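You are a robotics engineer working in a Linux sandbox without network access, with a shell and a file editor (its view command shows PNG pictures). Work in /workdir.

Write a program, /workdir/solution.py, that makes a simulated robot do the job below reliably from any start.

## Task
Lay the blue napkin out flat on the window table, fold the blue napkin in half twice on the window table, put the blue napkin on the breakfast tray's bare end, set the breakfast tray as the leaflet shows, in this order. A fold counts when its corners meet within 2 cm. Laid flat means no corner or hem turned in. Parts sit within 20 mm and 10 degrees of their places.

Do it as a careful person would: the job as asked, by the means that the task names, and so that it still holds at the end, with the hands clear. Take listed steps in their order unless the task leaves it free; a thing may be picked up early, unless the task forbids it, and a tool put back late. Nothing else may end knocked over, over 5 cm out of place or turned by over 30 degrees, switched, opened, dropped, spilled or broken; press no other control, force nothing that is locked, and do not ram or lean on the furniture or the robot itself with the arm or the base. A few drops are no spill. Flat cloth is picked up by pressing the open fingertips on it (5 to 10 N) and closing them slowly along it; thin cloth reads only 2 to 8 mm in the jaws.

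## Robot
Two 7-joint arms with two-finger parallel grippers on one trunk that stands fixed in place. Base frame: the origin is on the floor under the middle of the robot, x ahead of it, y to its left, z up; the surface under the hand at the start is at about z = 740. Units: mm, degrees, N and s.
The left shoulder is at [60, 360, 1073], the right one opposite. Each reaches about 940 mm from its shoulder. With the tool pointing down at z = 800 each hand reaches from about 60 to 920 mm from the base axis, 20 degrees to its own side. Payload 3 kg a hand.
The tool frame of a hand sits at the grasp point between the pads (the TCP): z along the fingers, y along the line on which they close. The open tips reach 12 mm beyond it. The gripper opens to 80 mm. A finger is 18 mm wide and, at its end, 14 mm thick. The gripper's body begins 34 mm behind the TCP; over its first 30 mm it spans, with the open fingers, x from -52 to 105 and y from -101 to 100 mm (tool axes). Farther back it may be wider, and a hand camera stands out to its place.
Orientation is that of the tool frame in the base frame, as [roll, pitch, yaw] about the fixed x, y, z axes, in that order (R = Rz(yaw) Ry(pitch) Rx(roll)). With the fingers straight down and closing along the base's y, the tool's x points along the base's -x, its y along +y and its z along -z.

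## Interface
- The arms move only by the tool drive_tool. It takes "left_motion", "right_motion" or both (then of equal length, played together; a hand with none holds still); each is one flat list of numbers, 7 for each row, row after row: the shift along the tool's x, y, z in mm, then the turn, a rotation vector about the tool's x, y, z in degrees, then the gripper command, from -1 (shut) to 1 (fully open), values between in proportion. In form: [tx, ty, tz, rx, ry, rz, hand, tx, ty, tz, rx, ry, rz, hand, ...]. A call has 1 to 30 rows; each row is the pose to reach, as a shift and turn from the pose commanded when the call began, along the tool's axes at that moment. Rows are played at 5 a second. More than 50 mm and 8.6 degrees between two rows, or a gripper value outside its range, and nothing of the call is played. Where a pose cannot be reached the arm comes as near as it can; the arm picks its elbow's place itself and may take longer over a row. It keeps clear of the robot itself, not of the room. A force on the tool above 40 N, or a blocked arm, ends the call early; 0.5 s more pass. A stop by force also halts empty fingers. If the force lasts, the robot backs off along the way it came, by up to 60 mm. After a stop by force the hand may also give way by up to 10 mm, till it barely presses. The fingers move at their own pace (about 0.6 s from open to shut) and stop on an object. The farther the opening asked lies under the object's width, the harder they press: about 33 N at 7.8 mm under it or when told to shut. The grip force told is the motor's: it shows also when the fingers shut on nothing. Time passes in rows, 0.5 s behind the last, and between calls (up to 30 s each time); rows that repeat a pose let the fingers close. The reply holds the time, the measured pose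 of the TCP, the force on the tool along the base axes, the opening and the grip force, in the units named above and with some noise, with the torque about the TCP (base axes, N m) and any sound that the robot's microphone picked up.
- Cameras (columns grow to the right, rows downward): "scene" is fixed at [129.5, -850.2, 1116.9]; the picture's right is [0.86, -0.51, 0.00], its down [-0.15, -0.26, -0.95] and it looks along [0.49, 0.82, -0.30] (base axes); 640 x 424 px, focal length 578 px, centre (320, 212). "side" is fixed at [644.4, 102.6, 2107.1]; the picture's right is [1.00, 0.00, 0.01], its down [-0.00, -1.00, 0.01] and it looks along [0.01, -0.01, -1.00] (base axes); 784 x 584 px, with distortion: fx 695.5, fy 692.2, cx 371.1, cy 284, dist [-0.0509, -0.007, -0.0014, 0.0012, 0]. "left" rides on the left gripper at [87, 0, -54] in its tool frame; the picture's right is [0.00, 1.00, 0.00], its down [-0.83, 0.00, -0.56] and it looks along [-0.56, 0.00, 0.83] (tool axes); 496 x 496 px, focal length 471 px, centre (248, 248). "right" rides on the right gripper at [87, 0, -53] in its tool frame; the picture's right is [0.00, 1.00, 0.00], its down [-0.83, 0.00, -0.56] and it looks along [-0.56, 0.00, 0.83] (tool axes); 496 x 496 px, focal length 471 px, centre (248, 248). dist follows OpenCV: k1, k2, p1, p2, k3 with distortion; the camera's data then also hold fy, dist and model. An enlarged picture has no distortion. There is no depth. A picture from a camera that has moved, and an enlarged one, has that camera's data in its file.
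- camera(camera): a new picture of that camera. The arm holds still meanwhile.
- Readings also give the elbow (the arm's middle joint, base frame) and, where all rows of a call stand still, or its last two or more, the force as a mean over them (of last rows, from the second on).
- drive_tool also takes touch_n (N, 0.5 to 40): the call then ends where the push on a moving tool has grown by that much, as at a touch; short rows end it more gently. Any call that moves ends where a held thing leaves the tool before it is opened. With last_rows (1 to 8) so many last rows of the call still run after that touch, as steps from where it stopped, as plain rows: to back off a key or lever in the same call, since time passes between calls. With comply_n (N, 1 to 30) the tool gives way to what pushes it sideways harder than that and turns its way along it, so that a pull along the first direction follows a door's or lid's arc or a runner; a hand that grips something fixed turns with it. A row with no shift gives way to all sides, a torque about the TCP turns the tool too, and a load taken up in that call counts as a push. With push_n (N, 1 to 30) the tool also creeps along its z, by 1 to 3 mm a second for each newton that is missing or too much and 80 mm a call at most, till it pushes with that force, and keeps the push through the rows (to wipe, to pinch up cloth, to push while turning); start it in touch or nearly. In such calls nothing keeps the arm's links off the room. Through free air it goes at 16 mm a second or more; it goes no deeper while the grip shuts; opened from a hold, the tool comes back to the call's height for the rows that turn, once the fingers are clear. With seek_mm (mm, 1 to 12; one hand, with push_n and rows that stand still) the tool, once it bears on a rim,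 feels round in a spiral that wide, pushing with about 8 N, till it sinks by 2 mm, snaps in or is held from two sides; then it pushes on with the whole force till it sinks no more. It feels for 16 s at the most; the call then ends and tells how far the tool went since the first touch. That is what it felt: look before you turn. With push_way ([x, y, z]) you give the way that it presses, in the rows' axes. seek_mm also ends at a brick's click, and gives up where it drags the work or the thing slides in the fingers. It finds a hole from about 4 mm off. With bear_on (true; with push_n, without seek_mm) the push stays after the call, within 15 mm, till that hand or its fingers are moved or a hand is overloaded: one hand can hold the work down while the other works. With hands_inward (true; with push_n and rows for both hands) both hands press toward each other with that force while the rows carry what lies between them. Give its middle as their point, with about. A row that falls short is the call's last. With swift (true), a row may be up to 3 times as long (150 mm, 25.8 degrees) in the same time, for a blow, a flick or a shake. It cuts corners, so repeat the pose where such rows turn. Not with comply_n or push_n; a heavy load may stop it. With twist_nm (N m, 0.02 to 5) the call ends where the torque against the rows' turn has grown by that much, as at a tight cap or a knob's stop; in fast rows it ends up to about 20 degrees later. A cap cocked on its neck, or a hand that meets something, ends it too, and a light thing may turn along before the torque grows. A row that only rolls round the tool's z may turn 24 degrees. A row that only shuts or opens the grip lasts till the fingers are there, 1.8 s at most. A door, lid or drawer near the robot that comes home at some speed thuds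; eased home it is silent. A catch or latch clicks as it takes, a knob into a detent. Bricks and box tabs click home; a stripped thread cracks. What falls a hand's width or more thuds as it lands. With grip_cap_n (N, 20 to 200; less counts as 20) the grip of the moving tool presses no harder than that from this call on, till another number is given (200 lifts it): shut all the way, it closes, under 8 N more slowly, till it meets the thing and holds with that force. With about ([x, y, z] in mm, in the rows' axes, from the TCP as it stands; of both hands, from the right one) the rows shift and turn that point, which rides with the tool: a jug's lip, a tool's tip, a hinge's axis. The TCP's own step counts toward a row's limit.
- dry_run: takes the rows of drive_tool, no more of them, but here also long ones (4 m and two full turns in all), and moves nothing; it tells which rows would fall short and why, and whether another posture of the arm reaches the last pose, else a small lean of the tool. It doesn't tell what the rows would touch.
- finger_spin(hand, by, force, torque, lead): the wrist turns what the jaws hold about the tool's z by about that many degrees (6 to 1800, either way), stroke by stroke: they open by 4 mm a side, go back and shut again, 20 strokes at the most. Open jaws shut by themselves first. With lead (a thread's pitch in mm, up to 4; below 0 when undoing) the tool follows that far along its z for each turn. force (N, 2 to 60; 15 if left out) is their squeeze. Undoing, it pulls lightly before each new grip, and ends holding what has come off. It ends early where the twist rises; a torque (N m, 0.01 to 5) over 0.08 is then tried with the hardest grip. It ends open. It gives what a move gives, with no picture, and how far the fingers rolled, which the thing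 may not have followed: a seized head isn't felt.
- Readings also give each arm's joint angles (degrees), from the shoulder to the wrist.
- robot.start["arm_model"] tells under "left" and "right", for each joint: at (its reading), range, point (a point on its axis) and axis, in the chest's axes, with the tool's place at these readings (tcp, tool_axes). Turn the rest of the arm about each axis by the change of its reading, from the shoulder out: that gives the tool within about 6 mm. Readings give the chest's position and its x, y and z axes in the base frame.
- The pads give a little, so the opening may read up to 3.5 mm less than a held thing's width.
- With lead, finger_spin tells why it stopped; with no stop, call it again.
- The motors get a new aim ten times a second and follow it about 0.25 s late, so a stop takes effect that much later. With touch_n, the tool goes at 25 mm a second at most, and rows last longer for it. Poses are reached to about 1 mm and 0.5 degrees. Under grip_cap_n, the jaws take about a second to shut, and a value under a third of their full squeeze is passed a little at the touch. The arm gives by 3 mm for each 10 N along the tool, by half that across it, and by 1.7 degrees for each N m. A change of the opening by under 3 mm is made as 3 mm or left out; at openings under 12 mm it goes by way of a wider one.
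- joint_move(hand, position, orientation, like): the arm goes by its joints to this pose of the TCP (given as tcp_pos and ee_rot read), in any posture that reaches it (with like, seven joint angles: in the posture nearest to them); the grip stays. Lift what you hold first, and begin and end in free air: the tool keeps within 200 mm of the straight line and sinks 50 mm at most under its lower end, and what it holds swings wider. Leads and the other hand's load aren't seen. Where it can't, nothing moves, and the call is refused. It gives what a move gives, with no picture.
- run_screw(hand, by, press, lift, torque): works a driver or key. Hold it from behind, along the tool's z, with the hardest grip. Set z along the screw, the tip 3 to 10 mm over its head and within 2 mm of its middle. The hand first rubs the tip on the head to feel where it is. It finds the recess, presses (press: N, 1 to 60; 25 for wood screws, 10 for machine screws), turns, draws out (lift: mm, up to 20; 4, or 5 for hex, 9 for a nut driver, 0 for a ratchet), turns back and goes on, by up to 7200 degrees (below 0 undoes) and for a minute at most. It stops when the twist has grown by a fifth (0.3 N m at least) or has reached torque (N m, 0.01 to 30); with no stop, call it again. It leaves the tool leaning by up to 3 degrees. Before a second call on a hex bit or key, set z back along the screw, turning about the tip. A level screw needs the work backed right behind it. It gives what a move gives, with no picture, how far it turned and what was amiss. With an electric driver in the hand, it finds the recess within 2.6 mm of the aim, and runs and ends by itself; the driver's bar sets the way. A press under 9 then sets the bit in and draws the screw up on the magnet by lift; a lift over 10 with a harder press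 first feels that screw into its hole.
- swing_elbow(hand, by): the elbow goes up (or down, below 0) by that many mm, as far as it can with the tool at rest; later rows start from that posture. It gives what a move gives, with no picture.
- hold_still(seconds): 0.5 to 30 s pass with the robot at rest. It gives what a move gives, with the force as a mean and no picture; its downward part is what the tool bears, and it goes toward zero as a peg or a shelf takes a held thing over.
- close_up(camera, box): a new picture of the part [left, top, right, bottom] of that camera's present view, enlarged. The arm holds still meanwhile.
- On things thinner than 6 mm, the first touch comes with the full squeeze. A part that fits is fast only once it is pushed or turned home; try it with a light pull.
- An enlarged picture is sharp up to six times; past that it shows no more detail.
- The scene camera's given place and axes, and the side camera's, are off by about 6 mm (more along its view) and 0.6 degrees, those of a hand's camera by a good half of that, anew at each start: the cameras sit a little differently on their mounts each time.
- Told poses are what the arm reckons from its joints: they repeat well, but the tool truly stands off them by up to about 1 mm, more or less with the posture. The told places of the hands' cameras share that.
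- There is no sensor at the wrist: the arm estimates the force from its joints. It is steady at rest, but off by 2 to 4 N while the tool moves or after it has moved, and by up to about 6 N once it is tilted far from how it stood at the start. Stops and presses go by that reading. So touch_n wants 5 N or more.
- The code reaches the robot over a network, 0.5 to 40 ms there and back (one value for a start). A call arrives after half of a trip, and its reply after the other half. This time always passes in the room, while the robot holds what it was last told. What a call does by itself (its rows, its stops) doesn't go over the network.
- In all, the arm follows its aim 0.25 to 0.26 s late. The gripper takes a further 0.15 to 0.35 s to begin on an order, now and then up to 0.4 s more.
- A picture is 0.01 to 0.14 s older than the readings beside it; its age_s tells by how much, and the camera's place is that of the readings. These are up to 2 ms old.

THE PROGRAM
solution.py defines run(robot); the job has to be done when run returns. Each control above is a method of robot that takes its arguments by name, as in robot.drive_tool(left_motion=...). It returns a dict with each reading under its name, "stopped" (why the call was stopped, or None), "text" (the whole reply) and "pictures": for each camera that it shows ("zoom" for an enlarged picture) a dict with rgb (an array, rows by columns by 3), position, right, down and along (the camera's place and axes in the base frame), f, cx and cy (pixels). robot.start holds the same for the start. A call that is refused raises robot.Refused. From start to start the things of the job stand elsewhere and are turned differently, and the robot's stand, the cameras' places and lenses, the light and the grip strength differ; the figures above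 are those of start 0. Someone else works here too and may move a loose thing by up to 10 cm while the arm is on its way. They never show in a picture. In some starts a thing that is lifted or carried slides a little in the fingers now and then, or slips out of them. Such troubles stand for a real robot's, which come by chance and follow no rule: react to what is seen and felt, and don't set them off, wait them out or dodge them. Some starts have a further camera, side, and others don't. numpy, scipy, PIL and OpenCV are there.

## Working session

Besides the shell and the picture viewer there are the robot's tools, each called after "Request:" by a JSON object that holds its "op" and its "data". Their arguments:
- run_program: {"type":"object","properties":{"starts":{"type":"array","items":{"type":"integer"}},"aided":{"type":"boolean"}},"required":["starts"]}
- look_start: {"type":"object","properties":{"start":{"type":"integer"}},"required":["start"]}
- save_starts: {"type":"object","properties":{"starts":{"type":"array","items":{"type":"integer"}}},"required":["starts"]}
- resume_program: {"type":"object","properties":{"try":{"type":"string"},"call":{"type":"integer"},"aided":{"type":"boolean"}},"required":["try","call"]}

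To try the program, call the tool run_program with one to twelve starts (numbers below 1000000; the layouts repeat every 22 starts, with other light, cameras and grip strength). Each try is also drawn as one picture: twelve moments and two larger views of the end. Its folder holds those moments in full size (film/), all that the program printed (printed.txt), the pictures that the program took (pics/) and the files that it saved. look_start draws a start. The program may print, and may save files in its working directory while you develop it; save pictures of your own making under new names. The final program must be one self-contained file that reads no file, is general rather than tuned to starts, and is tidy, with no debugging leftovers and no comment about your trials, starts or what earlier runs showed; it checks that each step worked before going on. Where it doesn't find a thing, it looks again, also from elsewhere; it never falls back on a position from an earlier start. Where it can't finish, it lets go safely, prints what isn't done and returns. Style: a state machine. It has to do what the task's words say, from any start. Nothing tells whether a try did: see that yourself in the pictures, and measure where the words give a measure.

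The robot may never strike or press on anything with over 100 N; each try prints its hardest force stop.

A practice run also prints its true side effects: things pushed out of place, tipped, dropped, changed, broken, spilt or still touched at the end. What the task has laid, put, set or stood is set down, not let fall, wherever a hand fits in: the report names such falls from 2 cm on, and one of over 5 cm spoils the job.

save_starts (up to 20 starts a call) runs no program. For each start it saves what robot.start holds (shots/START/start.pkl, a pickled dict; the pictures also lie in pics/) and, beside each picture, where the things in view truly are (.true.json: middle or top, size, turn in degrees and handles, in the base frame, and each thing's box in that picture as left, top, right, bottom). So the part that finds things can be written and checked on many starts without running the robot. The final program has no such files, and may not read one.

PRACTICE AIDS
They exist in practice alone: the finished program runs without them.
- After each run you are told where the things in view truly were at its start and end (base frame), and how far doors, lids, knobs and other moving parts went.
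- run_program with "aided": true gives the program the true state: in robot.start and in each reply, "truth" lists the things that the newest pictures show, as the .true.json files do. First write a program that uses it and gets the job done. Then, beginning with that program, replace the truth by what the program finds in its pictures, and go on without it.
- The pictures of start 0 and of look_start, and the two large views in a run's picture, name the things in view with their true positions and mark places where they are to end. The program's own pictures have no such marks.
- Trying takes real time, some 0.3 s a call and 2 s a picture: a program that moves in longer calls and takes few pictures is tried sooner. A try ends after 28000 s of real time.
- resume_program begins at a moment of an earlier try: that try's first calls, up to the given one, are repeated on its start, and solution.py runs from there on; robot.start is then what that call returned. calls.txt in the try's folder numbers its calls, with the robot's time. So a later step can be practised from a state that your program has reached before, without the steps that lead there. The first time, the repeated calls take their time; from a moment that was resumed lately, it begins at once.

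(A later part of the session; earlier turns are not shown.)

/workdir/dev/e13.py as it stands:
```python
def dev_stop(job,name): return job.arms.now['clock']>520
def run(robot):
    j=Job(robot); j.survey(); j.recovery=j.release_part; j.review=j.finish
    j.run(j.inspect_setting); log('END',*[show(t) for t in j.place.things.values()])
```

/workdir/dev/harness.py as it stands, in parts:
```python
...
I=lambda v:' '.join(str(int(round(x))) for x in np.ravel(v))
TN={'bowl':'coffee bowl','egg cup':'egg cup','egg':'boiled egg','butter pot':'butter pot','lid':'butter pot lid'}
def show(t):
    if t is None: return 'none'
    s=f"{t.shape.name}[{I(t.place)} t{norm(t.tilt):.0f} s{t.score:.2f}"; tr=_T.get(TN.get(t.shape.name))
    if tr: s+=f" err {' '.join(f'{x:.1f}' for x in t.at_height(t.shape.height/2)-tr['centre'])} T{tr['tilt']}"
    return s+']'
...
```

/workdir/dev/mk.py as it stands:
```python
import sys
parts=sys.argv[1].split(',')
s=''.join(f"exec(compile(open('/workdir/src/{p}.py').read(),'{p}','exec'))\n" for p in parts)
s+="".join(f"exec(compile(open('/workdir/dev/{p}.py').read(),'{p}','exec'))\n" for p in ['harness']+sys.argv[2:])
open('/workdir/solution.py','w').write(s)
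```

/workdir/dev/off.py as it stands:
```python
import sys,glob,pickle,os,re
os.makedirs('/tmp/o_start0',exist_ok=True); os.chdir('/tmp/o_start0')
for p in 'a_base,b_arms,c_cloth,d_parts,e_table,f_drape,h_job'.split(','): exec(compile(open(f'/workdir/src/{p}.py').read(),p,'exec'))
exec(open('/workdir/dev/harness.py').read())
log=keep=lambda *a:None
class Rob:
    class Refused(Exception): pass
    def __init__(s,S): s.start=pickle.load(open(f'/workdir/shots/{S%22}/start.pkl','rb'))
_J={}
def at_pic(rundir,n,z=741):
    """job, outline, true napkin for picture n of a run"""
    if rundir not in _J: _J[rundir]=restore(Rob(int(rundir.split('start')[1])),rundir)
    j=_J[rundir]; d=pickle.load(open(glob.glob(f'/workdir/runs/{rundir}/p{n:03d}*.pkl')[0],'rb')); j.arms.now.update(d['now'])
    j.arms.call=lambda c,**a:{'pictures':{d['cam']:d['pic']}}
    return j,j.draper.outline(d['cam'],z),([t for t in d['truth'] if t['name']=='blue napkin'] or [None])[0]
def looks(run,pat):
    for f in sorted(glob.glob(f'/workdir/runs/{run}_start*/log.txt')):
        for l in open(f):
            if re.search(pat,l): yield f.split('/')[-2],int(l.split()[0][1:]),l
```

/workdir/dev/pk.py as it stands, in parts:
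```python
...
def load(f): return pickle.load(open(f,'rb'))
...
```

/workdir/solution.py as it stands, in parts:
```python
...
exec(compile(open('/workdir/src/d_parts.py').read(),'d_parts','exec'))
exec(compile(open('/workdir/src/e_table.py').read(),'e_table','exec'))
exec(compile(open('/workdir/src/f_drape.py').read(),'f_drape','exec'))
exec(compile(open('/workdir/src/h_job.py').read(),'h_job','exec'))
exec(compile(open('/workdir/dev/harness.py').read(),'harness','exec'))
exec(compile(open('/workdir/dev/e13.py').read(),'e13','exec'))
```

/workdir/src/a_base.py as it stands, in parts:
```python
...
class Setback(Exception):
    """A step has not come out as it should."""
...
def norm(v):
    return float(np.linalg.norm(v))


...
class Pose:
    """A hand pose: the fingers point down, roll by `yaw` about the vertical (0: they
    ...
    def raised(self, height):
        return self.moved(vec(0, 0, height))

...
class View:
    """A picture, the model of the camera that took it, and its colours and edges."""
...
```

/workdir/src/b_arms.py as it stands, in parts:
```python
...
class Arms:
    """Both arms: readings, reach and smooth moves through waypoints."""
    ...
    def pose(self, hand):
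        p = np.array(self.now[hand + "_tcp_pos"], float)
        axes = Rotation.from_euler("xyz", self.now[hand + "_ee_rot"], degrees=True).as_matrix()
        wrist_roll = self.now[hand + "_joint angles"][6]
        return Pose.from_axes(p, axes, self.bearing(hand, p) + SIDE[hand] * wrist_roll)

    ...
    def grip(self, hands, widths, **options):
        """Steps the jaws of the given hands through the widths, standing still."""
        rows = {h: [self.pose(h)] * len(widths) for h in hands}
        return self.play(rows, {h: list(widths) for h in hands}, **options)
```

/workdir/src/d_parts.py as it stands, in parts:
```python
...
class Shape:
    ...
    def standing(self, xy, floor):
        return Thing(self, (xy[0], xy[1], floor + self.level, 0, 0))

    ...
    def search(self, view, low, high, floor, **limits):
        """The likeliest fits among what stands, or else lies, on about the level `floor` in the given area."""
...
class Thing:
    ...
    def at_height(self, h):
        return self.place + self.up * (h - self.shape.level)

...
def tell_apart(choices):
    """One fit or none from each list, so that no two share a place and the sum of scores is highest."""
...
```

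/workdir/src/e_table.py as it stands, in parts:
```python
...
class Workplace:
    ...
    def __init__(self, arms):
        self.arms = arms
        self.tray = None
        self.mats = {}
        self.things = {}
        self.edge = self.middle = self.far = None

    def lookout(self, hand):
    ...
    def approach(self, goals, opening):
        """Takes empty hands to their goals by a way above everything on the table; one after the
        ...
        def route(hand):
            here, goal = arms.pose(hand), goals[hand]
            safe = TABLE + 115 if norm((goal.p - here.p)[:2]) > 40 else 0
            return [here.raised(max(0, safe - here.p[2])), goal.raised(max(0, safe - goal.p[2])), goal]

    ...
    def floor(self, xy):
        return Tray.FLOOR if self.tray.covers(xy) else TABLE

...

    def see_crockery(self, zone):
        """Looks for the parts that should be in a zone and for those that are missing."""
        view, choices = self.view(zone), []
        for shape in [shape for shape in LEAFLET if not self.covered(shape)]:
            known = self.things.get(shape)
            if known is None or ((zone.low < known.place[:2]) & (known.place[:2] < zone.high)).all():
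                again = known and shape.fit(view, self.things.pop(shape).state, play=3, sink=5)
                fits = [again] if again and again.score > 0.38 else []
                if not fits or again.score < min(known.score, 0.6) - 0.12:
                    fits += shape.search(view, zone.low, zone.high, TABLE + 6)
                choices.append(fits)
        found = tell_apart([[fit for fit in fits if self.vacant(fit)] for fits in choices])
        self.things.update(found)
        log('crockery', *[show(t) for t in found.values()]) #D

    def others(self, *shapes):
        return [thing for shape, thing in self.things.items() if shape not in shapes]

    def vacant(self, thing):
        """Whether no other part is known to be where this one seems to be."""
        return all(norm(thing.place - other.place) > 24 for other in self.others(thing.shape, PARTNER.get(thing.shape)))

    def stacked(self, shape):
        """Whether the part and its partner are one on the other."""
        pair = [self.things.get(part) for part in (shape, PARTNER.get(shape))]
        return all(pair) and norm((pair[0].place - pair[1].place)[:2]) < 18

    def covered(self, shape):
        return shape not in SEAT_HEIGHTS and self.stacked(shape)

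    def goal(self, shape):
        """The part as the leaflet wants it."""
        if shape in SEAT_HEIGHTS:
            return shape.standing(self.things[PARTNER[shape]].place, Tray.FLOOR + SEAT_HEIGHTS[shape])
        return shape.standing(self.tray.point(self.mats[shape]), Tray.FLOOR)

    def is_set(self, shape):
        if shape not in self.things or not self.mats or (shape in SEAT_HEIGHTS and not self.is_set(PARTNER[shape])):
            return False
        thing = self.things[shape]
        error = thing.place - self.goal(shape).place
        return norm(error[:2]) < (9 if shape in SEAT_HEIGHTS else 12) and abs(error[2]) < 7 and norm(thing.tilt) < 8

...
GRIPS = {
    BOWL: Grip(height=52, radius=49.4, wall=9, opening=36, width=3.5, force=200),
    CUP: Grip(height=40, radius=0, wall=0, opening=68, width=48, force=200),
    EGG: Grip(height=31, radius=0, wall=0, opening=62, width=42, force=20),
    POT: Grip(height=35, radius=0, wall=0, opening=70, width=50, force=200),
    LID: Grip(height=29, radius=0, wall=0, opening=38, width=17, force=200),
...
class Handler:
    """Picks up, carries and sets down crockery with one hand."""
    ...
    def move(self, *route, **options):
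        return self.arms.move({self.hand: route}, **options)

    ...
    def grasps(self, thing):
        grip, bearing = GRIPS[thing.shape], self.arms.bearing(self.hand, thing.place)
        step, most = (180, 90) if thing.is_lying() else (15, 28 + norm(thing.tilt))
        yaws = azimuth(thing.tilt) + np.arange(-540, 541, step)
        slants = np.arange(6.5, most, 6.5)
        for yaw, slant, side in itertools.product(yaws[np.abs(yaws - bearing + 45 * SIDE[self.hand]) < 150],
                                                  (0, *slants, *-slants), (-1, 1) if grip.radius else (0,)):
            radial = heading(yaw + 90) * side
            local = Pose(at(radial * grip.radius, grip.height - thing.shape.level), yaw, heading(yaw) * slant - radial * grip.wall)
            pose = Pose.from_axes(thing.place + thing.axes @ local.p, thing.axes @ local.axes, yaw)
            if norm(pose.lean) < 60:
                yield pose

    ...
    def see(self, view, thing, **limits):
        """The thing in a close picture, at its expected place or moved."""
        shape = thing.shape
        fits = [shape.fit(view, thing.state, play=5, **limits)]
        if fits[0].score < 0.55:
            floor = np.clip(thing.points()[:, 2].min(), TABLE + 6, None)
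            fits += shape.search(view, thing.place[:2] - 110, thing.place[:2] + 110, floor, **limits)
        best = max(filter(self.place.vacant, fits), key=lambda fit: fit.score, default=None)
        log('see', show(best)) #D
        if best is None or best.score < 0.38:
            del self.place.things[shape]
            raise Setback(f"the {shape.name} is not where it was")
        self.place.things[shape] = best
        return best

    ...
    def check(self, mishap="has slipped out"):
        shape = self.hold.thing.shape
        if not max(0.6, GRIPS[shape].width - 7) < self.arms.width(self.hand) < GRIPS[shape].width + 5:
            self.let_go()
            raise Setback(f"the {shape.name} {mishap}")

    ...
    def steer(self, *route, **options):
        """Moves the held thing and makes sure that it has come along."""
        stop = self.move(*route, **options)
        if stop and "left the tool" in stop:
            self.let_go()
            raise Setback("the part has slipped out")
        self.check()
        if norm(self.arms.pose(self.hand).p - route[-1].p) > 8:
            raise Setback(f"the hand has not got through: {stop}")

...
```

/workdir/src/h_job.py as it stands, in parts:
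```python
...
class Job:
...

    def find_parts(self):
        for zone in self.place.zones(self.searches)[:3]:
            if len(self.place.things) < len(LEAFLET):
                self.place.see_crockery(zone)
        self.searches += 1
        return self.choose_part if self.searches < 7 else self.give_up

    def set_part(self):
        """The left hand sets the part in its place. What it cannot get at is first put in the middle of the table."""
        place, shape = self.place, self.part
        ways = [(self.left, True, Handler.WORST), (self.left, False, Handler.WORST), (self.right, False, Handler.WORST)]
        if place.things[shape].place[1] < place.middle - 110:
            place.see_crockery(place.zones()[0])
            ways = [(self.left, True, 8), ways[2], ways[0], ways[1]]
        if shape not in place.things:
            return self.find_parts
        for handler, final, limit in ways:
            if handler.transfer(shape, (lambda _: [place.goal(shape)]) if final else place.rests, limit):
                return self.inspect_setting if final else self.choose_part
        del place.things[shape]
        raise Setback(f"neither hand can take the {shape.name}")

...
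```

```bash
cd /workdir && cat src/b_arms.py
```

```text
# ---------------------------------------------------------------- arms

FINGER_EDGE = np.array([(7.2, 13, 11.2), (7.2, 0, 11.2), (5.3, 0, 12.2), (2.0, 0, 12.6), (1.7, 0, 10.7), (-2.5, 0, 12.6),
                        (-6.3, 0, 12.2), (-8.5, 0, 10.7), (-9.6, 0, 8.8), (-9.9, 0, 6.1), (-6.6, 0, 2.2),
                        (-9.2, 0, 1.6), (-9.0, 0, -5.2)])
HAND_BODY = np.vstack([block((-26, -13, 0, 13, 26), np.linspace(-102, 102, 15), (-34,)),
                       block((-33, 33), np.linspace(-102, 102, 15), (-46, -70)),
                       block((-52,), (-15, 15), (-42, -70)),
                       [(x, y, z) for x, z in ((50, -50), (70, -50), (80, -43), (90, -36), (98, -47), (105, -57), (84, -72))
                        for y in (-22, 0, 22)]])


def finger(opening, side, margin=0.0):
    """Points on a finger, in the tool frame."""
    wide = (-10 - margin, 0, 10 + margin)
    return np.vstack([block(wide, side * (opening / 2 + vec(-margin, thick + margin)), (z,))
                      for z, thick in ((12 + margin, 14), (0, 16), (-12, 20), (-24, 24), (-34, 27))])


class Arms:
    """Both arms: readings, reach and smooth moves through waypoints."""

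    WRIST_BACK, WRIST_ASIDE, STRETCH = 207.0, 88.0, 703.0
    ROW_TURN = 8.0
    ROLL_RANGE = (-112.0, 202.0)

    def __init__(self, robot):
        self.robot = robot
        self.now = dict(robot.start)
        self.shoulder = {h: vec(60, 360 * SIDE[h], 1073) for h in HANDS}
        for hand, model in robot.start.get("arm_model", {}).items():
            self.shoulder[hand] = vec(*model["point"][0]) + robot.start["chest position"]
        self.mount_error = {h: np.zeros(3) for h in HANDS}
        self.finger_views = {h: [] for h in HANDS}
        self.opening = {h: 0.0 if self.now[h + "_grip_force"] > 5 else self.width(h) for h in HANDS}

    def call(self, control, **arguments):
        reply = getattr(self.robot, control)(**arguments)
        self.now.update(reply)
        return reply

    def look(self, hand, area=None):
        """A picture of the hand's camera; with `area`, one enlarged to the box around these points."""
        pose = self.pose(hand)
        shift = pose.axes @ self.mount_error[hand]
        view = View(self.call("camera", camera=hand)["pictures"][hand], shift)
        if area is not None:
            pixels = np.clip(view.pixels(area), 0, view.size)
            box = [int(n) for n in (*pixels.min(0), *pixels.max(0))]
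            if min(box[2] - box[0], box[3] - box[1]) > 60:
                view = View(self.call("close_up", camera=hand, box=box)["pictures"]["zoom"], shift)
        for side in (-1, 1):
            view.hide(pose.carry(finger(self.width(hand), side, 1.5)))
        return view

    def calibrate(self, hand):
        """Finds how far the camera sits off its told place, from where it sees the open fingertips."""
        pose = self.pose(hand)
        self.finger_views[hand].append((View(self.call("camera", camera=hand)["pictures"][hand]), pose))
        pieces = [(a + (b - a) * t + vec(0, self.width(hand) / 2, 0), b - a) for a, b in zip(FINGER_EDGE, FINGER_EDGE[1:])
                  for t in np.arange(0.5, norm(b - a)) / norm(b - a)]
        points, tangents = (np.vstack([part, part * (1, -1, 1)]) for part in map(np.array, zip(*pieces)))

        def score(errors, blur):
            total = 0
            for view, seen_from in self.finger_views[hand]:
                edge = seen_from.carry(points - errors[:, None])
                total += view.edge_match(edge, np.cross(edge - view.origin, tangents @ seen_from.axes.T), blur)
            return total / len(self.finger_views[hand])

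        error = np.zeros(3)
        for blur, stride in ((6, 3.5), (2, 1.2), (0.7, 0.4)):
            error, match = climb(lambda errors: score(errors, blur), error, np.eye(3) * stride, rounds=7, count=200)
        if match > 0.3:
            self.mount_error[hand] = error
        return match

    def width(self, hand):
        return float(self.now[hand + "_width"])

    def force(self, hand):
        return np.array(self.now[hand + "_force"], float)

    def bearing(self, hand, p):
        return azimuth(p[:2] - self.shoulder[hand][:2])

    def pose(self, hand):
        p = np.array(self.now[hand + "_tcp_pos"], float)
        axes = Rotation.from_euler("xyz", self.now[hand + "_ee_rot"], degrees=True).as_matrix()
        wrist_roll = self.now[hand + "_joint angles"][6]
        return Pose.from_axes(p, axes, self.bearing(hand, p) + SIDE[hand] * wrist_roll)

    def stretch(self, hand, pose):
        """The distance from shoulder to wrist that the pose asks for."""
        fingers = pose.axes[:, 2]
        arm = pose.p - self.WRIST_BACK * fingers - self.shoulder[hand]
        along = arm @ fingers
        return float(np.hypot(along, norm(arm - along * fingers) - self.WRIST_ASIDE))

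    def can_roll(self, hand, pose):
        roll = SIDE[hand] * (self.bearing(hand, pose.p) - pose.yaw)
        return self.ROLL_RANGE[0] <= roll <= self.ROLL_RANGE[1]

    def reachable(self, hand, pose):
        return self.stretch(hand, pose) <= self.STRETCH and self.can_roll(hand, pose)

    def apart(self, one, other):
        """Whether two hands, with their wrists, have room beside each other in these poses."""
        wrists = [pose.p - np.outer((150, 200, 250), pose.axes[:, 2]) for pose in (one, other)]
        bodies = [pose.carry(HAND_BODY) for pose in (one, other)]
        return (distance.cdist(*wrists).min() > 195 and distance.cdist(*bodies).min() > 25
                and min(distance.cdist(wrists[0], bodies[1]).min(), distance.cdist(wrists[1], bodies[0]).min()) > 95)

    def within_reach(self, hand, pose):
        """The pose, leant outward as far as the arm needs to get there."""
        outward = heading(self.bearing(hand, pose.p))

        def leant(angle):
            return Pose(pose.p, pose.yaw, pose.lean + outward * angle)

        def excess(angle):
            return self.stretch(hand, leant(angle)) - self.STRETCH - 3

        if excess(0) <= 0:
            return pose
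        most = max(5.0, 55.0 - pose.lean @ outward)
        return leant(optimize.brentq(excess, 0, most, xtol=0.05) if excess(most) < 0 else most)

    def rows_along(self, routes, speed, ease):
        """Cuts the routes into rows of bounded length; the hands pass their waypoints together."""
        hands = list(routes)
        fine = {h: [self.pose(h)] for h in hands}
        last = {h: fine[h][0] for h in hands}
        for leg in range(max(len(route) for route in routes.values())):
            ends = {h: routes[h][min(leg, len(routes[h]) - 1)] for h in hands}
            count = 1 + int(max(max(norm(ends[h].p - last[h].p) / 8, abs(ends[h].yaw - last[h].yaw) / 2,
                                    norm(ends[h].lean - last[h].lean) / 2) for h in hands))
            for h in hands:
                fine[h] += [self.within_reach(h, last[h].toward(ends[h], (i + 1) / count))
                            for i in range(count)]
            last = ends
        cost = np.max([[max(norm(b.p - a.p) / (speed / 5),
                            (abs(b.yaw - a.yaw) ** 2 + norm(b.lean - a.lean) ** 2) ** 0.5 / (self.ROW_TURN - 0.8))
                        for a, b in zip(fine[h], fine[h][1:])] for h in hands], 0)
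        done = np.concatenate([[0], np.cumsum(cost + 1e-9)])
        count = max(1, int(np.ceil(done[-1])) + ease)
        index = np.arange(count)
        weights = np.minimum(1, np.minimum(index + 1, count - index) / (ease + 1))
        while weights.sum() < done[-1]:
            weights = np.insert(weights, len(weights) // 2, 1.0)
        marks = np.interp(np.cumsum(weights) / weights.sum() * done[-1], done, np.arange(len(done)))
        lower = np.minimum(marks.astype(int), len(done) - 2)
        return {h: [fine[h][i].toward(fine[h][i + 1], m - i) for i, m in zip(lower, marks)] for h in hands}

    def play(self, rows, openings, **options):
        """Plays poses and openings row by row; gives the reason of an early stop, if any."""
        count = len(next(iter(rows.values())))
        for first in range(0, count, 30):
            motions = {}
            for hand, poses in rows.items():
                here = self.pose(hand)
                numbers = []
                for pose, opening in zip(poses[first:first + 30], openings[hand][first:first + 30]):
                    turn = Rotation.from_matrix(here.axes.T @ pose.axes).as_rotvec(degrees=True)
                    numbers += [*(here.axes.T @ (pose.p - here.p)), *turn, np.clip(opening / 40 - 1, -1, 1)]
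                    self.opening[hand] = opening
                motions[hand + "_motion"] = [float(n) for n in numbers]
            reply = self.call("drive_tool", **motions, **options)
            if reply["stopped"]:
                return reply["stopped"]
        return None

    def move(self, routes, speed=220.0, ease=1, opening=None, dwell=0, **options):
        """Moves one or both hands through their waypoints. `opening` maps a hand to the
        width that it takes on the way."""
        rows = self.rows_along(routes, speed, ease)
        rows = {h: poses + poses[-1:] * dwell for h, poses in rows.items()}
        openings = {h: [(opening or {}).get(h, self.opening[h])] * len(rows[h]) for h in rows}
        return self.play(rows, openings, **options)

    def twisted(self, hand):
        """Whether the arm has left the posture that the reach model assumes."""
        joints = self.now[hand + "_joint angles"]
        return abs(joints[2]) > 60 or abs(joints[4]) > 90 or joints[5] < 0

    def swing(self, hand, pose, level=False):
        """Takes an empty hand to the pose by its joints, with the elbow up and the wrist in its
        usual posture or, for level fingers, turned over. Tells whether there was a way."""
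        turn = -SIDE[hand] * self.bearing(hand, pose.p - self.WRIST_BACK * pose.axes[:, 2])
        like = (turn - 5, 35, 10, 140, -135, 70, 85) if level else (turn, 0, 0, 115, 0, 65, SIDE[hand] * pose.yaw + turn)
        try:
            self.call("joint_move", hand=hand, position=pose.p.tolist(), like=[float(angle) for angle in like],
                      orientation=Rotation.from_matrix(pose.axes).as_euler("xyz", degrees=True).tolist())
        except self.robot.Refused as refusal:
            log('  REFUSED', hand, refusal, hands(), I(self.now[hand + "_joint angles"])) #D
            return False
        return True

    def grip(self, hands, widths, **options):
        """Steps the jaws of the given hands through the widths, standing still."""
        rows = {h: [self.pose(h)] * len(widths) for h in hands}
        return self.play(rows, {h: list(widths) for h in hands}, **options)
```

```bash
cd /workdir && python - <<'E'
import re
s=open('src/e_table.py').read()
old=s[s.index('    def see_crockery(self, zone):'):s.index('    def stacked(self, shape):')]
new='''    def see_crockery(self, zone):
        """Looks for the parts that should be in a zone and for those that are missing. What
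        is covered goes where the egg or lid on it has gone."""
        view, choices, seats = self.view(zone), [], {}

        def inside(thing):
            return ((zone.low < thing.place[:2]) & (thing.place[:2] < zone.high)).all()

        for shape in [shape for shape in LEAFLET if not self.covered(shape)]:
            known, floors = self.things.get(shape), [TABLE + 6]
            if known and not inside(known):
                continue
            if self.stacked(shape):
                seats[shape] = known.at_height(0)[2]
                floors.append(seats[shape])
            again = known and shape.fit(view, self.things.pop(shape).state, play=3, sink=1, tilting=8)
            fits = [again] if again and again.score > 0.38 else []
            if not fits or again.score < min(known.score, 0.6) - 0.15:
                fits += [fit for floor in floors for fit in shape.search(view, zone.low, zone.high, floor)]
            choices.append([fit for fit in fits if inside(fit)])
        found = tell_apart([[fit for fit in fits if self.vacant(fit) and not self.doubted(fit)] for fits in choices])
        self.things.update(found)
        for shape, seat in seats.items():
            if shape in found and not self.stacked(shape) and found[shape].at_height(0)[2] > seat - 7:
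                self.things[PARTNER[shape]] = PARTNER[shape].standing(found[shape].place, self.floor(found[shape].place))
        log('crockery', *[show(t) for t in found.values()]) #D

    def others(self, *shapes):
        return [thing for shape, thing in self.things.items() if shape not in shapes]

    def vacant(self, thing):
        """Whether no other part is known to be where this one seems to be."""
        return all(norm(thing.place - other.place) > 24 for other in self.others(thing.shape, PARTNER.get(thing.shape)))

    def doubt(self, shape):
        """Forgets where a part seemed to be, and for a while does not believe that place again."""
        self.mirages.append(self.things.pop(shape))

    def doubted(self, thing):
        return any(mirage.shape is thing.shape and norm(mirage.place - thing.place) < 24 for mirage in self.mirages)

'''
s=s.replace(old,new)
s=s.replace("        self.things = {}\n        self.edge","        self.things = {}\n        self.mirages = []\n        self.edge")
s=s.replace("(9 if shape in SEAT_HEIGHTS else 12)","{EGG: 16, LID: 9}.get(shape, 12)")
s=s.replace("""            del self.place.things[shape]
            raise Setback(f"the {shape.name} is not where it was")""","""            self.place.doubt(shape)
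            raise Setback(f"the {shape.name} is not where it was")""")
s=s.replace("""        if norm(self.arms.pose(self.hand).p - route[-1].p) > 8:
            raise Setback(f"the hand has not got through: {stop}")""","""        log('steer short', I(self.arms.pose(self.hand).p - route[-1].p), I(self.arms.now[self.hand + '_joint angles'])) if norm(self.arms.pose(self.hand).p - route[-1].p) > 4 else 0 #D
        if stop or norm(self.arms.pose(self.hand).p - route[-1].p) > 15:
            raise Setback(stop or "the hand has not got through")""")
s=s.replace("""        slants = np.arange(6.5, most, 6.5)
""","""        slants = np.arange(6.5, most, 6.5)
        height = grip.height + (8 if thing.shape is EGG and self.place.stacked(EGG) else 0)
""").replace("local = Pose(at(radial * grip.radius, grip.height - thing.shape.level)","local = Pose(at(radial * grip.radius, height - thing.shape.level)")
s=s.replace("< GRIPS[shape].width + 5:","< GRIPS[shape].width + (5 if shape is BOWL else 3):")
open('src/e_table.py','w').write(s)
s=open('src/h_job.py').read()
s=s.replace("""        del place.things[shape]
        raise Setback(f"neither""","""        place.doubt(shape)
        raise Setback(f"neither""")
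s=s.replace("""    def find_parts(self):
""","""    def find_parts(self):
        if self.searches % 2:
            self.place.mirages.clear()
""")
open('src/h_job.py','w').write(s)
E
grep -h "grasped" runs/049*/log.txt | awk '{print $4,$5,$6}' | sed 's/\[.*//' | sort | uniq -c | awk '{printf "%s; ",$0}' | tr -s ' '; echo
cat > /tmp/t4.py <<'E'
exec(open('/workdir/dev/off.py').read())
for f in ['049_start0/p085','049_start2/p096','049_start14/p113','049_start20/p096','049_start20/p112','049_start20/p141']:
    d=pickle.load(open(f'/workdir/runs/{f}_zoom.pkl','rb')); ax=Rotation.from_euler('xyz',d['now']['left_ee_rot'],degrees=True).as_matrix(); v=View(d['pic'],ax@d['mount']['left'])
    _T.update({t['name']:t for t in d['truth']}); out=[]
    for sh in LEAFLET:
        t=_T[TN[sh.name]]; c=np.array(t['centre'],float)
        if c[1]<150: continue
        st=(*(c+vec(0,0,sh.level-sh.height/2)),0,0)
        out.append(show(sh.fit(v,st,play=3,sink=1,tilting=8)))
    print(f,*out)
E
python /tmp/t4.py
```

```text
 1 bowl 4.2 bowl; 1 bowl 4.4 bowl; 1 bowl 5.1 bowl; 2 bowl 5.4 bowl; 1 bowl 5.6 bowl; 3 bowl 5.9 bowl; 1 bowl 6.5 bowl; 1 butter pot 49.1; 3 egg 40.1 egg; 2 egg 40.2 egg; 1 egg 40.5 egg; 3 egg 40.8 egg; 3 egg 41.0 egg; 1 egg 41.1 egg; 1 egg 41.3 egg; 1 egg 41.5 egg; 1 egg 45.6 egg; 1 egg 46.1 egg; 1 egg 46.4 egg; 1 egg 46.5 egg; 2 egg cup 45.6; 1 egg cup 45.8; 1 egg cup 45.9; 1 egg cup 46.3; 2 egg cup 46.4; 1 egg cup 46.5; 1 egg cup 46.6; 1 egg cup 46.7; 2 lid 15.8 lid; 
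049_start0/p085 bowl[852 472 809 t0 s0.75 err -1.8 -3.5 1.0 T0] egg cup[886 350 789 t0 s0.19 err 1.8 -3.1 -0.0 T0] egg[886 350 788 t0 s0.53 err 2.3 -3.3 -1.0 T3]
049_start2/p096 bowl[852 318 808 t0 s0.79 err -2.7 -4.8 0.5 T0] egg cup[883 198 790 t0 s0.20 err -1.4 -4.0 1.0 T0] egg[886 198 789 t0 s0.56 err 1.6 -4.1 -0.9 T3]
049_start14/p113 bowl[848 423 808 t0 s0.80 err -3.2 -1.5 1.0 T0] egg cup[878 301 790 t0 s0.18 err -2.0 -0.7 1.0 T0] egg[881 301 790 t0 s0.56 err 1.3 -1.0 -1.0 T2]
049_start20/p096 bowl[847 321 807 t0 s0.78 err -2.8 -2.1 -0.8 T0] egg cup[874 202 790 t0 s0.19 err -4.9 -1.8 1.0 T0] egg[877 202 789 t0 s0.50 err -2.4 -2.2 -1.0 T1]
049_start20/p112 bowl[847 321 808 t0 s0.78 err -3.0 -1.8 0.0 T0] egg cup[877 202 788 t0 s0.19 err -2.0 -1.8 -0.7 T0] egg[877 202 789 t0 s0.49 err -1.6 -2.0 -1.0 T1] butter pot[796 203 786 t0 s0.68 err -1.2 -1.1 -0.9 T0]
049_start20/p141 bowl[847 321 807 t0 s0.79 err -3.3 -2.0 -0.8 T0] egg cup[875 202 789 t0 s0.17 err -3.9 -1.9 -0.2 T0] egg[876 202 789 t0 s0.49 err -3.0 -2.0 -1.0 T1] butter pot[796 203 788 t0 s0.31 err -1.5 -1.4 0.9 T0] lid[796 203 788 t0 s0.56 err -2.0 -1.9 -1.0 T0]
```

```bash
cd /workdir && python - <<'E'
s=open('src/e_table.py').read()
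old=s[s.index("            fits = [again] if again and again.score > 0.38 else []"):s.index("            choices.append([fit for fit in fits if inside(fit)])")]
new="""            fits, least = ([again], again.score + 0.15) if again and again.score > 0.38 else ([], 0)
            if least < 0.65:
                fits += [fit for floor in floors for fit in shape.search(view, zone.low, zone.high, floor) if fit.score > least]
"""
s=s.replace(old,new)
s=s.replace("< GRIPS[shape].width + (5 if shape is BOWL else 3):","< GRIPS[shape].width + 3.5:").replace("opening=36, width=3.5","opening=36, width=5.5").replace("opening=62, width=42","opening=62, width=41")
open('src/e_table.py','w').write(s)
open('dev/e13.py','w').write('''def dev_stop(job,name): return job.arms.now['clock']>480 or name=='inspect_napkin'
FAULT={0:(EGG,0),2:(EGG,1),14:(CUP,0),15:(POT,0),17:(LID,0),20:(BOWL,0),9:(EGG,0),4:(CUP,1)}.get(START%22)
_carry=Handler.carry; _play=Arms.play; _st=dict(n=0,on=False)
def carry(h,end,rise):
    if FAULT and h.hold.thing.shape is FAULT[0]:
        _st['on']=_st['n']==FAULT[1]; _st['n']+=1
    return _carry(h,end,rise)
def play(a,rows,op,**k):
    if _st['on']:
        _st['on']=False; log('FAULT'); op={h:o[:6]+[80]*len(o[6:]) for h,o in op.items()}
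    return _play(a,rows,op,**k)
Handler.carry=carry; Arms.play=play
def run(robot):
    j=Job(robot); j.run(j.survey); a=j.arms
    c=np.array(_T['blue napkin']['centre'][:2]); p=Pose(at(c,TABLE+9))
    j.place.approach({'left':p.raised(70)},70); a.move({'left':[p]},touch_n=8); a.grip(['left'],[40,20,0,0])
    a.move({'left':[a.pose('left').raised(260),Pose((360,c[1]+60,1000))]}); a.grip(['left'],[80,80,80])
    j.recovery=j.release_part; j.review=j.finish
    j.run(j.inspect_setting); log('END',*[show(t) for t in j.place.things.values()])
''')
E
cat > dev/cs.py <<'E'
import sys,glob,re
run=sys.argv[1]
for f in sorted(glob.glob(f'/workdir/runs/{run}_start*/log.txt'),key=lambda f:int(f.split('start')[1].split('/')[0])):
    S=f.split('start')[1].split('/')[0]
    if sys.argv[2:] and S not in sys.argv[2:]: continue
    out=[]
    for l in open(f):
        w=l.split(); k=w[2]
        if k=='down': out.append(f"{w[0]} {w[-2]}{float(w[-1]):+.0f}")
        elif k=='FAULT': out.append('FAULT')
        elif k in('SETBACK','STOP','REFUSED'): out.append(w[0]+' !'+re.sub(r' L\[.*','',' '.join(w[3:]))[:60])
        elif k=='steer': out.append(w[0]+' short '+' '.join(w[4:7]))
        elif k=='END': out.append(w[1]+' END '+' '.join(re.findall(r'err ([-\d. ]+) T',l)))
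        elif k=='REVIEW': out.append(w[1]+' REVIEW '+l.split('gaps')[1].split('|')[0])
    print(S,':','; '.join(out))
E
python dev/mk.py a_base,b_arms,c_cloth,d_parts,e_table,f_drape,h_job e13
```

```text
(no output)
```

Request:
{"op": "run_program", "data": {"starts": [0,2,8,9,14,17,20,15], "aided": true}}

```text
start 0: the program ran to its end; ended at 490 s after 339 calls; force stops 0; side effects: napkin on the floor; morning egg is still touched; picture: runs/050_start0/film.png
truly, at the start (base frame, mm): blue napkin middle [757.0, 113.0, 761.0], its own corners [[747.0, 140.0, 741.0], [803.0, 209.0, 749.0], [728.0, 68.0, 749.0], [687.0, 24.0, 741.0]], 17% lying open; window table top [925.0, 100.0, 740.0], turned -90.0 degrees; breakfast tray's bare end top [673.0, 425.0, 747.0], turned -90.0 degrees; coffee bowl middle [762.0, -184.0, 782.0], turned -92.0 degrees; egg cup middle [777.0, -312.0, 773.0], turned -56.0 degrees; butter pot middle [586.0, -90.0, 760.0], turned 93.0 degrees; boiled egg middle [709.0, -278.0, 780.0], turned -92.0 degrees; butter pot lid middle [637.0, -249.0, 767.0], turned 59.0 degrees; crockery board middle [706.0, -217.0, 751.0], turned -92.0 degrees; breakfast tray middle [745.0, 425.0, 750.0], turned -90.0 degrees
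truly, at the end (base frame, mm): blue napkin middle [347.0, 119.0, 14.0], its own corners [[324.0, 266.0, 0.0], [436.0, 38.0, 1.0], [383.0, 54.0, 1.0], [298.0, 163.0, 1.0]], 37% lying open; window table top [925.0, 100.0, 740.0], turned -90.0 degrees; breakfast tray's bare end top [673.0, 425.0, 747.0], turned -90.0 degrees; coffee bowl middle [855.0, 477.0, 777.0], turned -94.0 degrees; egg cup middle [882.0, 353.0, 768.0], turned 4.0 degrees; butter pot middle [586.0, -90.0, 760.0], turned 93.0 degrees; boiled egg middle [877.0, 349.0, 841.0], turned -44.0 degrees; butter pot lid middle [638.0, -248.0, 767.0], turned 58.0 degrees; breakfast tray middle [745.0, 425.0, 750.0], turned -90.0 degrees; breakfast leaflet middle [1081.0, 148.0, 873.0], turned -90.0 degrees; coffee mill case middle [1143.0, 540.0, 816.0], turned -93.0 degrees; crockery board middle [707.0, -217.0, 751.0], turned -92.0 degrees
set_part: the egg has slipped out
set_part: the fingers met something at the egg
set_part: the fingers met something at the egg
set_part: the fingers met something at the egg
set_part: the fingers met something at the egg
set_part: the fingers met something at the egg
set_part: the egg is not seen the same way twice
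set_part: the egg cup is not where it was
set_part: neither hand can take the egg cup
set_part: neither hand can take the egg cup
set_part: the egg cup is not where it was
set_part: neither hand can take the egg cup
set_part: neither hand can take the egg cup
set_part: the hand has not got through
set_part: the egg cup is not where it was
set_part: neither hand can take the egg cup
set_part: neither hand can take the egg cup
set_part: neither hand can take the egg cup
set_part: the egg cup is not where it was

start 2: the program ran to its end; ended at 283 s after 177 calls; force stops 0; side effects: napkin on the floor; picture: runs/050_start2/film.png
truly, at the start (base frame, mm): blue napkin middle [734.0, -50.0, 761.0], its own corners [[727.0, -28.0, 741.0], [821.0, 9.0, 746.0], [679.0, -101.0, 744.0], [627.0, -83.0, 742.0]], 20% lying open; window table top [925.0, -50.0, 740.0], turned -90.0 degrees; breakfast tray's bare end top [673.0, 275.0, 747.0], turned -90.0 degrees; coffee bowl middle [765.0, -325.0, 782.0], turned -90.0 degrees; egg cup middle [823.0, -480.0, 767.0], turned -172.0 degrees; butter pot middle [653.0, -498.0, 760.0], turned 151.0 degrees; boiled egg middle [715.0, -420.0, 780.0], turned -90.0 degrees; butter pot lid middle [632.0, -405.0, 767.0], turned -90.0 degrees; breakfast tray middle [745.0, 275.0, 750.0], turned -90.0 degrees; crockery board middle [710.0, -360.0, 751.0], turned -90.0 degrees
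truly, at the end (base frame, mm): blue napkin middle [356.0, -21.0, 17.0], its own corners [[334.0, 4.0, 1.0], [409.0, 92.0, 2.0], [329.0, -31.0, 1.0], [205.0, -105.0, 11.0]], 30% lying open; window table top [925.0, -50.0, 740.0], turned -90.0 degrees; breakfast tray's bare end top [673.0, 275.0, 747.0], turned -90.0 degrees; coffee bowl middle [853.0, 324.0, 777.0], turned -90.0 degrees; egg cup middle [885.0, 203.0, 768.0], turned -114.0 degrees; butter pot middle [808.0, 204.0, 767.0], turned -120.0 degrees; boiled egg middle [885.0, 203.0, 793.0], turned -54.0 degrees; butter pot lid middle [808.0, 205.0, 795.0], turned -90.0 degrees; breakfast tray middle [745.0, 275.0, 750.0], turned -90.0 degrees; crockery board middle [710.0, -361.0, 751.0], turned -90.0 degrees
set_part: the egg has slipped out

start 8: the program ran to its end; ended at 247 s after 147 calls; force stops 0; side effects: napkin on the floor; picture: runs/050_start8/film.png
truly, at the start (base frame, mm): blue napkin middle [716.0, 63.0, 760.0], its own corners [[721.0, 94.0, 741.0], [766.0, 163.0, 752.0], [681.0, -27.0, 741.0], [641.0, -21.0, 741.0]], 20% lying open; window table top [925.0, 50.0, 740.0], turned -90.0 degrees; breakfast tray's bare end top [673.0, 375.0, 747.0], turned -90.0 degrees; coffee bowl middle [765.0, -225.0, 782.0], turned -90.0 degrees; egg cup middle [844.0, -319.0, 768.0], turned -14.0 degrees; butter pot middle [609.0, -215.0, 772.0], turned 31.0 degrees; boiled egg middle [715.0, -320.0, 780.0], turned -90.0 degrees; butter pot lid middle [632.0, -305.0, 767.0], turned -90.0 degrees; crockery board middle [710.0, -260.0, 751.0], turned -90.0 degrees; breakfast tray middle [745.0, 375.0, 750.0], turned -90.0 degrees
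truly, at the end (base frame, mm): blue napkin middle [374.0, 83.0, 14.0], its own corners [[258.0, 182.0, 1.0], [478.0, 149.0, 14.0], [372.0, 62.0, 13.0], [273.0, 94.0, 1.0]], 32% lying open; window table top [925.0, 50.0, 740.0], turned -90.0 degrees; breakfast tray's bare end top [673.0, 375.0, 747.0], turned -90.0 degrees; coffee bowl middle [849.0, 423.0, 777.0], turned -88.0 degrees; egg cup middle [879.0, 305.0, 768.0], turned 47.0 degrees; butter pot middle [805.0, 307.0, 767.0], turned 61.0 degrees; boiled egg middle [879.0, 305.0, 795.0], turned -90.0 degrees; butter pot lid middle [805.0, 307.0, 795.0], turned -90.0 degrees; breakfast tray middle [745.0, 375.0, 750.0], turned -90.0 degrees; crockery board middle [711.0, -261.0, 751.0], turned -90.0 degrees

start 9: the program ran to its end; ended at 482 s after 294 calls; force stops 0; side effects: napkin on the floor; picture: runs/050_start9/film.png
truly, at the start (base frame, mm): blue napkin middle [684.0, 140.0, 760.0], its own corners [[674.0, 174.0, 741.0], [752.0, 217.0, 742.0], [643.0, 74.0, 741.0], [596.0, 64.0, 750.0]], 20% lying open; window table top [925.0, 150.0, 740.0], turned -90.0 degrees; breakfast tray's bare end top [673.0, 475.0, 747.0], turned -90.0 degrees; coffee bowl middle [765.0, -125.0, 782.0], turned -90.0 degrees; egg cup middle [768.0, -319.0, 761.0], turned -17.0 degrees; butter pot middle [624.0, -300.0, 760.0], turned 30.0 degrees; boiled egg middle [715.0, -220.0, 780.0], turned -90.0 degrees; butter pot lid middle [615.0, -132.0, 767.0], turned 123.0 degrees; crockery board middle [710.0, -160.0, 751.0], turned -90.0 degrees; breakfast tray middle [745.0, 475.0, 750.0], turned -90.0 degrees
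truly, at the end (base frame, mm): blue napkin middle [334.0, 172.0, 19.0], its own corners [[316.0, 278.0, 6.0], [446.0, 272.0, 3.0], [353.0, 157.0, 1.0], [225.0, 88.0, 2.0]], 30% lying open; window table top [925.0, 150.0, 740.0], turned -90.0 degrees; breakfast tray's bare end top [673.0, 475.0, 747.0], turned -90.0 degrees; coffee bowl middle [853.0, 527.0, 777.0], turned 3.0 degrees; egg cup middle [883.0, 406.0, 768.0], turned 44.0 degrees; butter pot middle [624.0, -300.0, 760.0], turned 30.0 degrees; boiled egg middle [656.0, 73.0, 760.0], turned 54.0 degrees; butter pot lid middle [615.0, -132.0, 767.0], turned 123.0 degrees; breakfast tray middle [745.0, 475.0, 750.0], turned -90.0 degrees; crockery board middle [710.0, -160.0, 751.0], turned -90.0 degrees
set_part: the egg has slipped out
set_part: the egg cup has left its mat
set_part: neither hand can take the egg cup
set_part: the egg cup has left its mat
set_part: neither hand can take the egg cup
set_part: the egg cup has left its mat
set_part: neither hand can take the egg cup
set_part: the egg cup has left its mat
set_part: neither hand can take the egg cup
set_part: the egg cup has left its mat
set_part: neither hand can take the egg cup
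set_part: the egg cup has left its mat
set_part: neither hand can take the egg cup
set_part: the egg cup has left its mat
set_part: neither hand can take the egg cup
set_part: the egg cup has left its mat
set_part: neither hand can take the egg cup
set_part: the egg cup has left its mat
set_part: neither hand can take the egg cup
set_part: the egg cup has left its mat

start 14: the program ran to its end; ended at 272 s after 167 calls; force stops 0; side effects: napkin on the floor; picture: runs/050_start14/film.png
truly, at the start (base frame, mm): blue napkin middle [774.0, 54.0, 759.0], its own corners [[782.0, 84.0, 741.0], [830.0, 149.0, 749.0], [733.0, 0.0, 752.0], [704.0, -36.0, 749.0]], 17% lying open; window table top [925.0, 50.0, 740.0], turned -90.0 degrees; breakfast tray's bare end top [673.0, 375.0, 747.0], turned -90.0 degrees; coffee bowl middle [765.0, -225.0, 782.0], turned -90.0 degrees; egg cup middle [800.0, -378.0, 767.0], turned -107.0 degrees; butter pot middle [707.0, -409.0, 760.0], turned 106.0 degrees; boiled egg middle [715.0, -320.0, 780.0], turned -90.0 degrees; butter pot lid middle [643.0, -258.0, 767.0], turned 80.0 degrees; crockery board middle [710.0, -260.0, 751.0], turned -90.0 degrees; breakfast tray middle [745.0, 375.0, 750.0], turned -90.0 degrees
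truly, at the end (base frame, mm): blue napkin middle [385.0, 90.0, 13.0], its own corners [[427.0, 167.0, 1.0], [501.0, 119.0, 1.0], [374.0, -33.0, 1.0], [373.0, 43.0, 0.0]], 32% lying open; window table top [925.0, 50.0, 740.0], turned -90.0 degrees; breakfast tray's bare end top [673.0, 375.0, 747.0], turned -90.0 degrees; coffee bowl middle [852.0, 424.0, 777.0], turned -88.0 degrees; egg cup middle [881.0, 302.0, 768.0], turned -72.0 degrees; butter pot middle [806.0, 304.0, 767.0], turned 165.0 degrees; boiled egg middle [882.0, 302.0, 795.0], turned -89.0 degrees; butter pot lid middle [806.0, 304.0, 795.0], turned 80.0 degrees; breakfast tray middle [745.0, 375.0, 750.0], turned -90.0 degrees; crockery board middle [710.0, -260.0, 751.0], turned -90.0 degrees
set_part: the egg cup has slipped out

start 17: the program ran to its end; ended at 288 s after 188 calls; force stops 0; side effects: napkin on the floor; picture: runs/050_start17/film.png
truly, at the start (base frame, mm): blue napkin middle [724.0, 178.0, 759.0], its own corners [[720.0, 205.0, 741.0], [766.0, 282.0, 751.0], [693.0, 138.0, 753.0], [658.0, 84.0, 757.0]], 18% lying open; window table top [925.0, 150.0, 740.0], turned -90.0 degrees; breakfast tray's bare end top [673.0, 475.0, 747.0], turned -90.0 degrees; coffee bowl middle [765.0, -125.0, 782.0], turned -90.0 degrees; egg cup middle [814.0, -273.0, 769.0], turned -158.0 degrees; butter pot middle [571.0, -84.0, 766.0], turned -85.0 degrees; boiled egg middle [715.0, -220.0, 780.0], turned -90.0 degrees; butter pot lid middle [625.0, -229.0, 767.0], turned 86.0 degrees; breakfast tray middle [745.0, 475.0, 750.0], turned -90.0 degrees
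truly, at the end (base frame, mm): blue napkin middle [347.0, 202.0, 17.0], its own corners [[337.0, 273.0, 1.0], [292.0, 328.0, 2.0], [410.0, 92.0, 1.0], [325.0, 186.0, 1.0]], 26% lying open; window table top [925.0, 150.0, 740.0], turned -90.0 degrees; breakfast tray's bare end top [673.0, 475.0, 747.0], turned -90.0 degrees; coffee bowl middle [849.0, 525.0, 777.0], turned -30.0 degrees; egg cup middle [881.0, 407.0, 768.0], turned -75.0 degrees; butter pot middle [802.0, 410.0, 767.0], turned -55.0 degrees; boiled egg middle [881.0, 407.0, 795.0], turned -91.0 degrees; butter pot lid middle [802.0, 409.0, 795.0], turned 95.0 degrees; breakfast tray middle [745.0, 475.0, 750.0], turned -90.0 degrees; crockery board middle [710.0, -160.0, 751.0], turned -90.0 degrees
set_part: the part has slipped out
set_part: the part has slipped out
set_part: the part has slipped out
set_part: the lid has slipped out
set_part: neither hand can take the lid

start 20: the program ran to its end; ended at 249 s after 152 calls; force stops 0; side effects: napkin on the floor; picture: runs/050_start20/film.png
truly, at the start (base frame, mm): blue napkin middle [765.0, -26.0, 758.0], its own corners [[758.0, 8.0, 741.0], [855.0, 34.0, 743.0], [709.0, -93.0, 741.0], [655.0, -81.0, 754.0]], 21% lying open; window table top [925.0, -50.0, 740.0], turned -90.0 degrees; breakfast tray's bare end top [673.0, 275.0, 747.0], turned -90.0 degrees; coffee bowl middle [765.0, -325.0, 782.0], turned -90.0 degrees; egg cup middle [790.0, -515.0, 761.0], turned -173.0 degrees; butter pot middle [575.0, -247.0, 760.0], turned -71.0 degrees; boiled egg middle [715.0, -420.0, 780.0], turned -90.0 degrees; butter pot lid middle [632.0, -405.0, 767.0], turned -90.0 degrees; breakfast tray middle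 [745.0, 275.0, 750.0], turned -90.0 degrees; crockery board middle [710.0, -360.0, 751.0], turned -90.0 degrees; breakfast leaflet middle [1077.0, -12.0, 873.0], turned -87.0 degrees
truly, at the end (base frame, mm): blue napkin middle [351.0, 15.0, 17.0], its own corners [[343.0, 62.0, 1.0], [415.0, 61.0, 1.0], [364.0, 43.0, 1.0], [242.0, -10.0, 35.0]], 27% lying open; window table top [925.0, -50.0, 740.0], turned -90.0 degrees; breakfast tray's bare end top [673.0, 275.0, 747.0], turned -90.0 degrees; coffee bowl middle [849.0, 324.0, 777.0], turned -61.0 degrees; egg cup middle [879.0, 201.0, 768.0], turned -112.0 degrees; butter pot middle [804.0, 207.0, 767.0], turned -11.0 degrees; boiled egg middle [879.0, 201.0, 794.0], turned -58.0 degrees; butter pot lid middle [804.0, 208.0, 795.0], turned -90.0 degrees; breakfast tray middle [745.0, 275.0, 750.0], turned -90.0 degrees; crockery board middle [710.0, -360.0, 751.0], turned -90.0 degrees
truly, parts that move: brown carton left bottom flap turns from 90 (shut) to 0 (open) degrees: 0 at the start, 0 to 0 on the way, 0 at the end; brown carton front bottom flap turns from 90 (shut) to 0 (open) degrees: 0 at the start, 0 to 0 on the way, 0 at the end; brown carton back bottom flap turns from 90 (shut) to 0 (open) degrees: 0 at the start, 0 to 0 on the way, 0 at the end; brown carton right bottom flap turns from 90 (shut) to 0 (open) degrees: -0 at the start, -0 to -0 on the way, -0 at the end
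set_part: the bowl has slipped out

start 15: the program ran to its end; ended at 500 s after 313 calls; force stops 0; side effects: napkin on the floor; picture: runs/050_start15/film.png
truly, at the start (base frame, mm): blue napkin middle [788.0, 131.0, 760.0], its own corners [[804.0, 164.0, 741.0], [862.0, 207.0, 746.0], [741.0, 88.0, 757.0], [693.0, 63.0, 757.0]], 20% lying open; window table top [925.0, 150.0, 740.0], turned -90.0 degrees; breakfast tray's bare end top [673.0, 475.0, 747.0], turned -90.0 degrees; coffee bowl middle [765.0, -125.0, 782.0], turned -90.0 degrees; egg cup middle [872.0, -201.0, 761.0], turned 88.0 degrees; butter pot middle [742.0, -315.0, 760.0], turned -137.0 degrees; boiled egg middle [715.0, -220.0, 780.0], turned -90.0 degrees; butter pot lid middle [626.0, -173.0, 767.0], turned -179.0 degrees; crockery board middle [710.0, -160.0, 751.0], turned -90.0 degrees; breakfast tray middle [745.0, 475.0, 750.0], turned -90.0 degrees
truly, at the end (base frame, mm): blue napkin middle [341.0, 182.0, 18.0], its own corners [[308.0, 314.0, 4.0], [463.0, 259.0, 3.0], [309.0, 153.0, 1.0], [190.0, 158.0, 2.0]], 32% lying open; window table top [925.0, 150.0, 740.0], turned -90.0 degrees; breakfast tray's bare end top [673.0, 475.0, 747.0], turned -90.0 degrees; coffee bowl middle [856.0, 527.0, 777.0], turned 0.0 degrees; egg cup middle [888.0, 405.0, 768.0], turned 148.0 degrees; butter pot middle [742.0, -315.0, 760.0], turned -137.0 degrees; boiled egg middle [651.0, 77.0, 761.0], turned 62.0 degrees; butter pot lid middle [626.0, -173.0, 767.0], turned -179.0 degrees; crockery board middle [710.0, -160.0, 751.0], turned -90.0 degrees; breakfast tray middle [745.0, 475.0, 750.0], turned -90.0 degrees; breakfast leaflet middle [1079.0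, 128.0, 873.0], turned -86.0 degrees
set_part: the part has slipped out
set_part: the egg cup is not where it was
set_part: the egg cup is not where it was
set_part: neither hand can take the egg cup
set_part: neither hand can take the egg cup
set_part: the egg cup is not where it was
set_part: neither hand can take the egg cup
set_part: the egg cup is not where it was
set_part: the egg cup has left its mat
set_part: the egg cup is not where it was
set_part: neither hand can take the egg cup
set_part: neither hand can take the egg cup
set_part: the egg cup is not where it was
set_part: there is no room to grasp the egg
```

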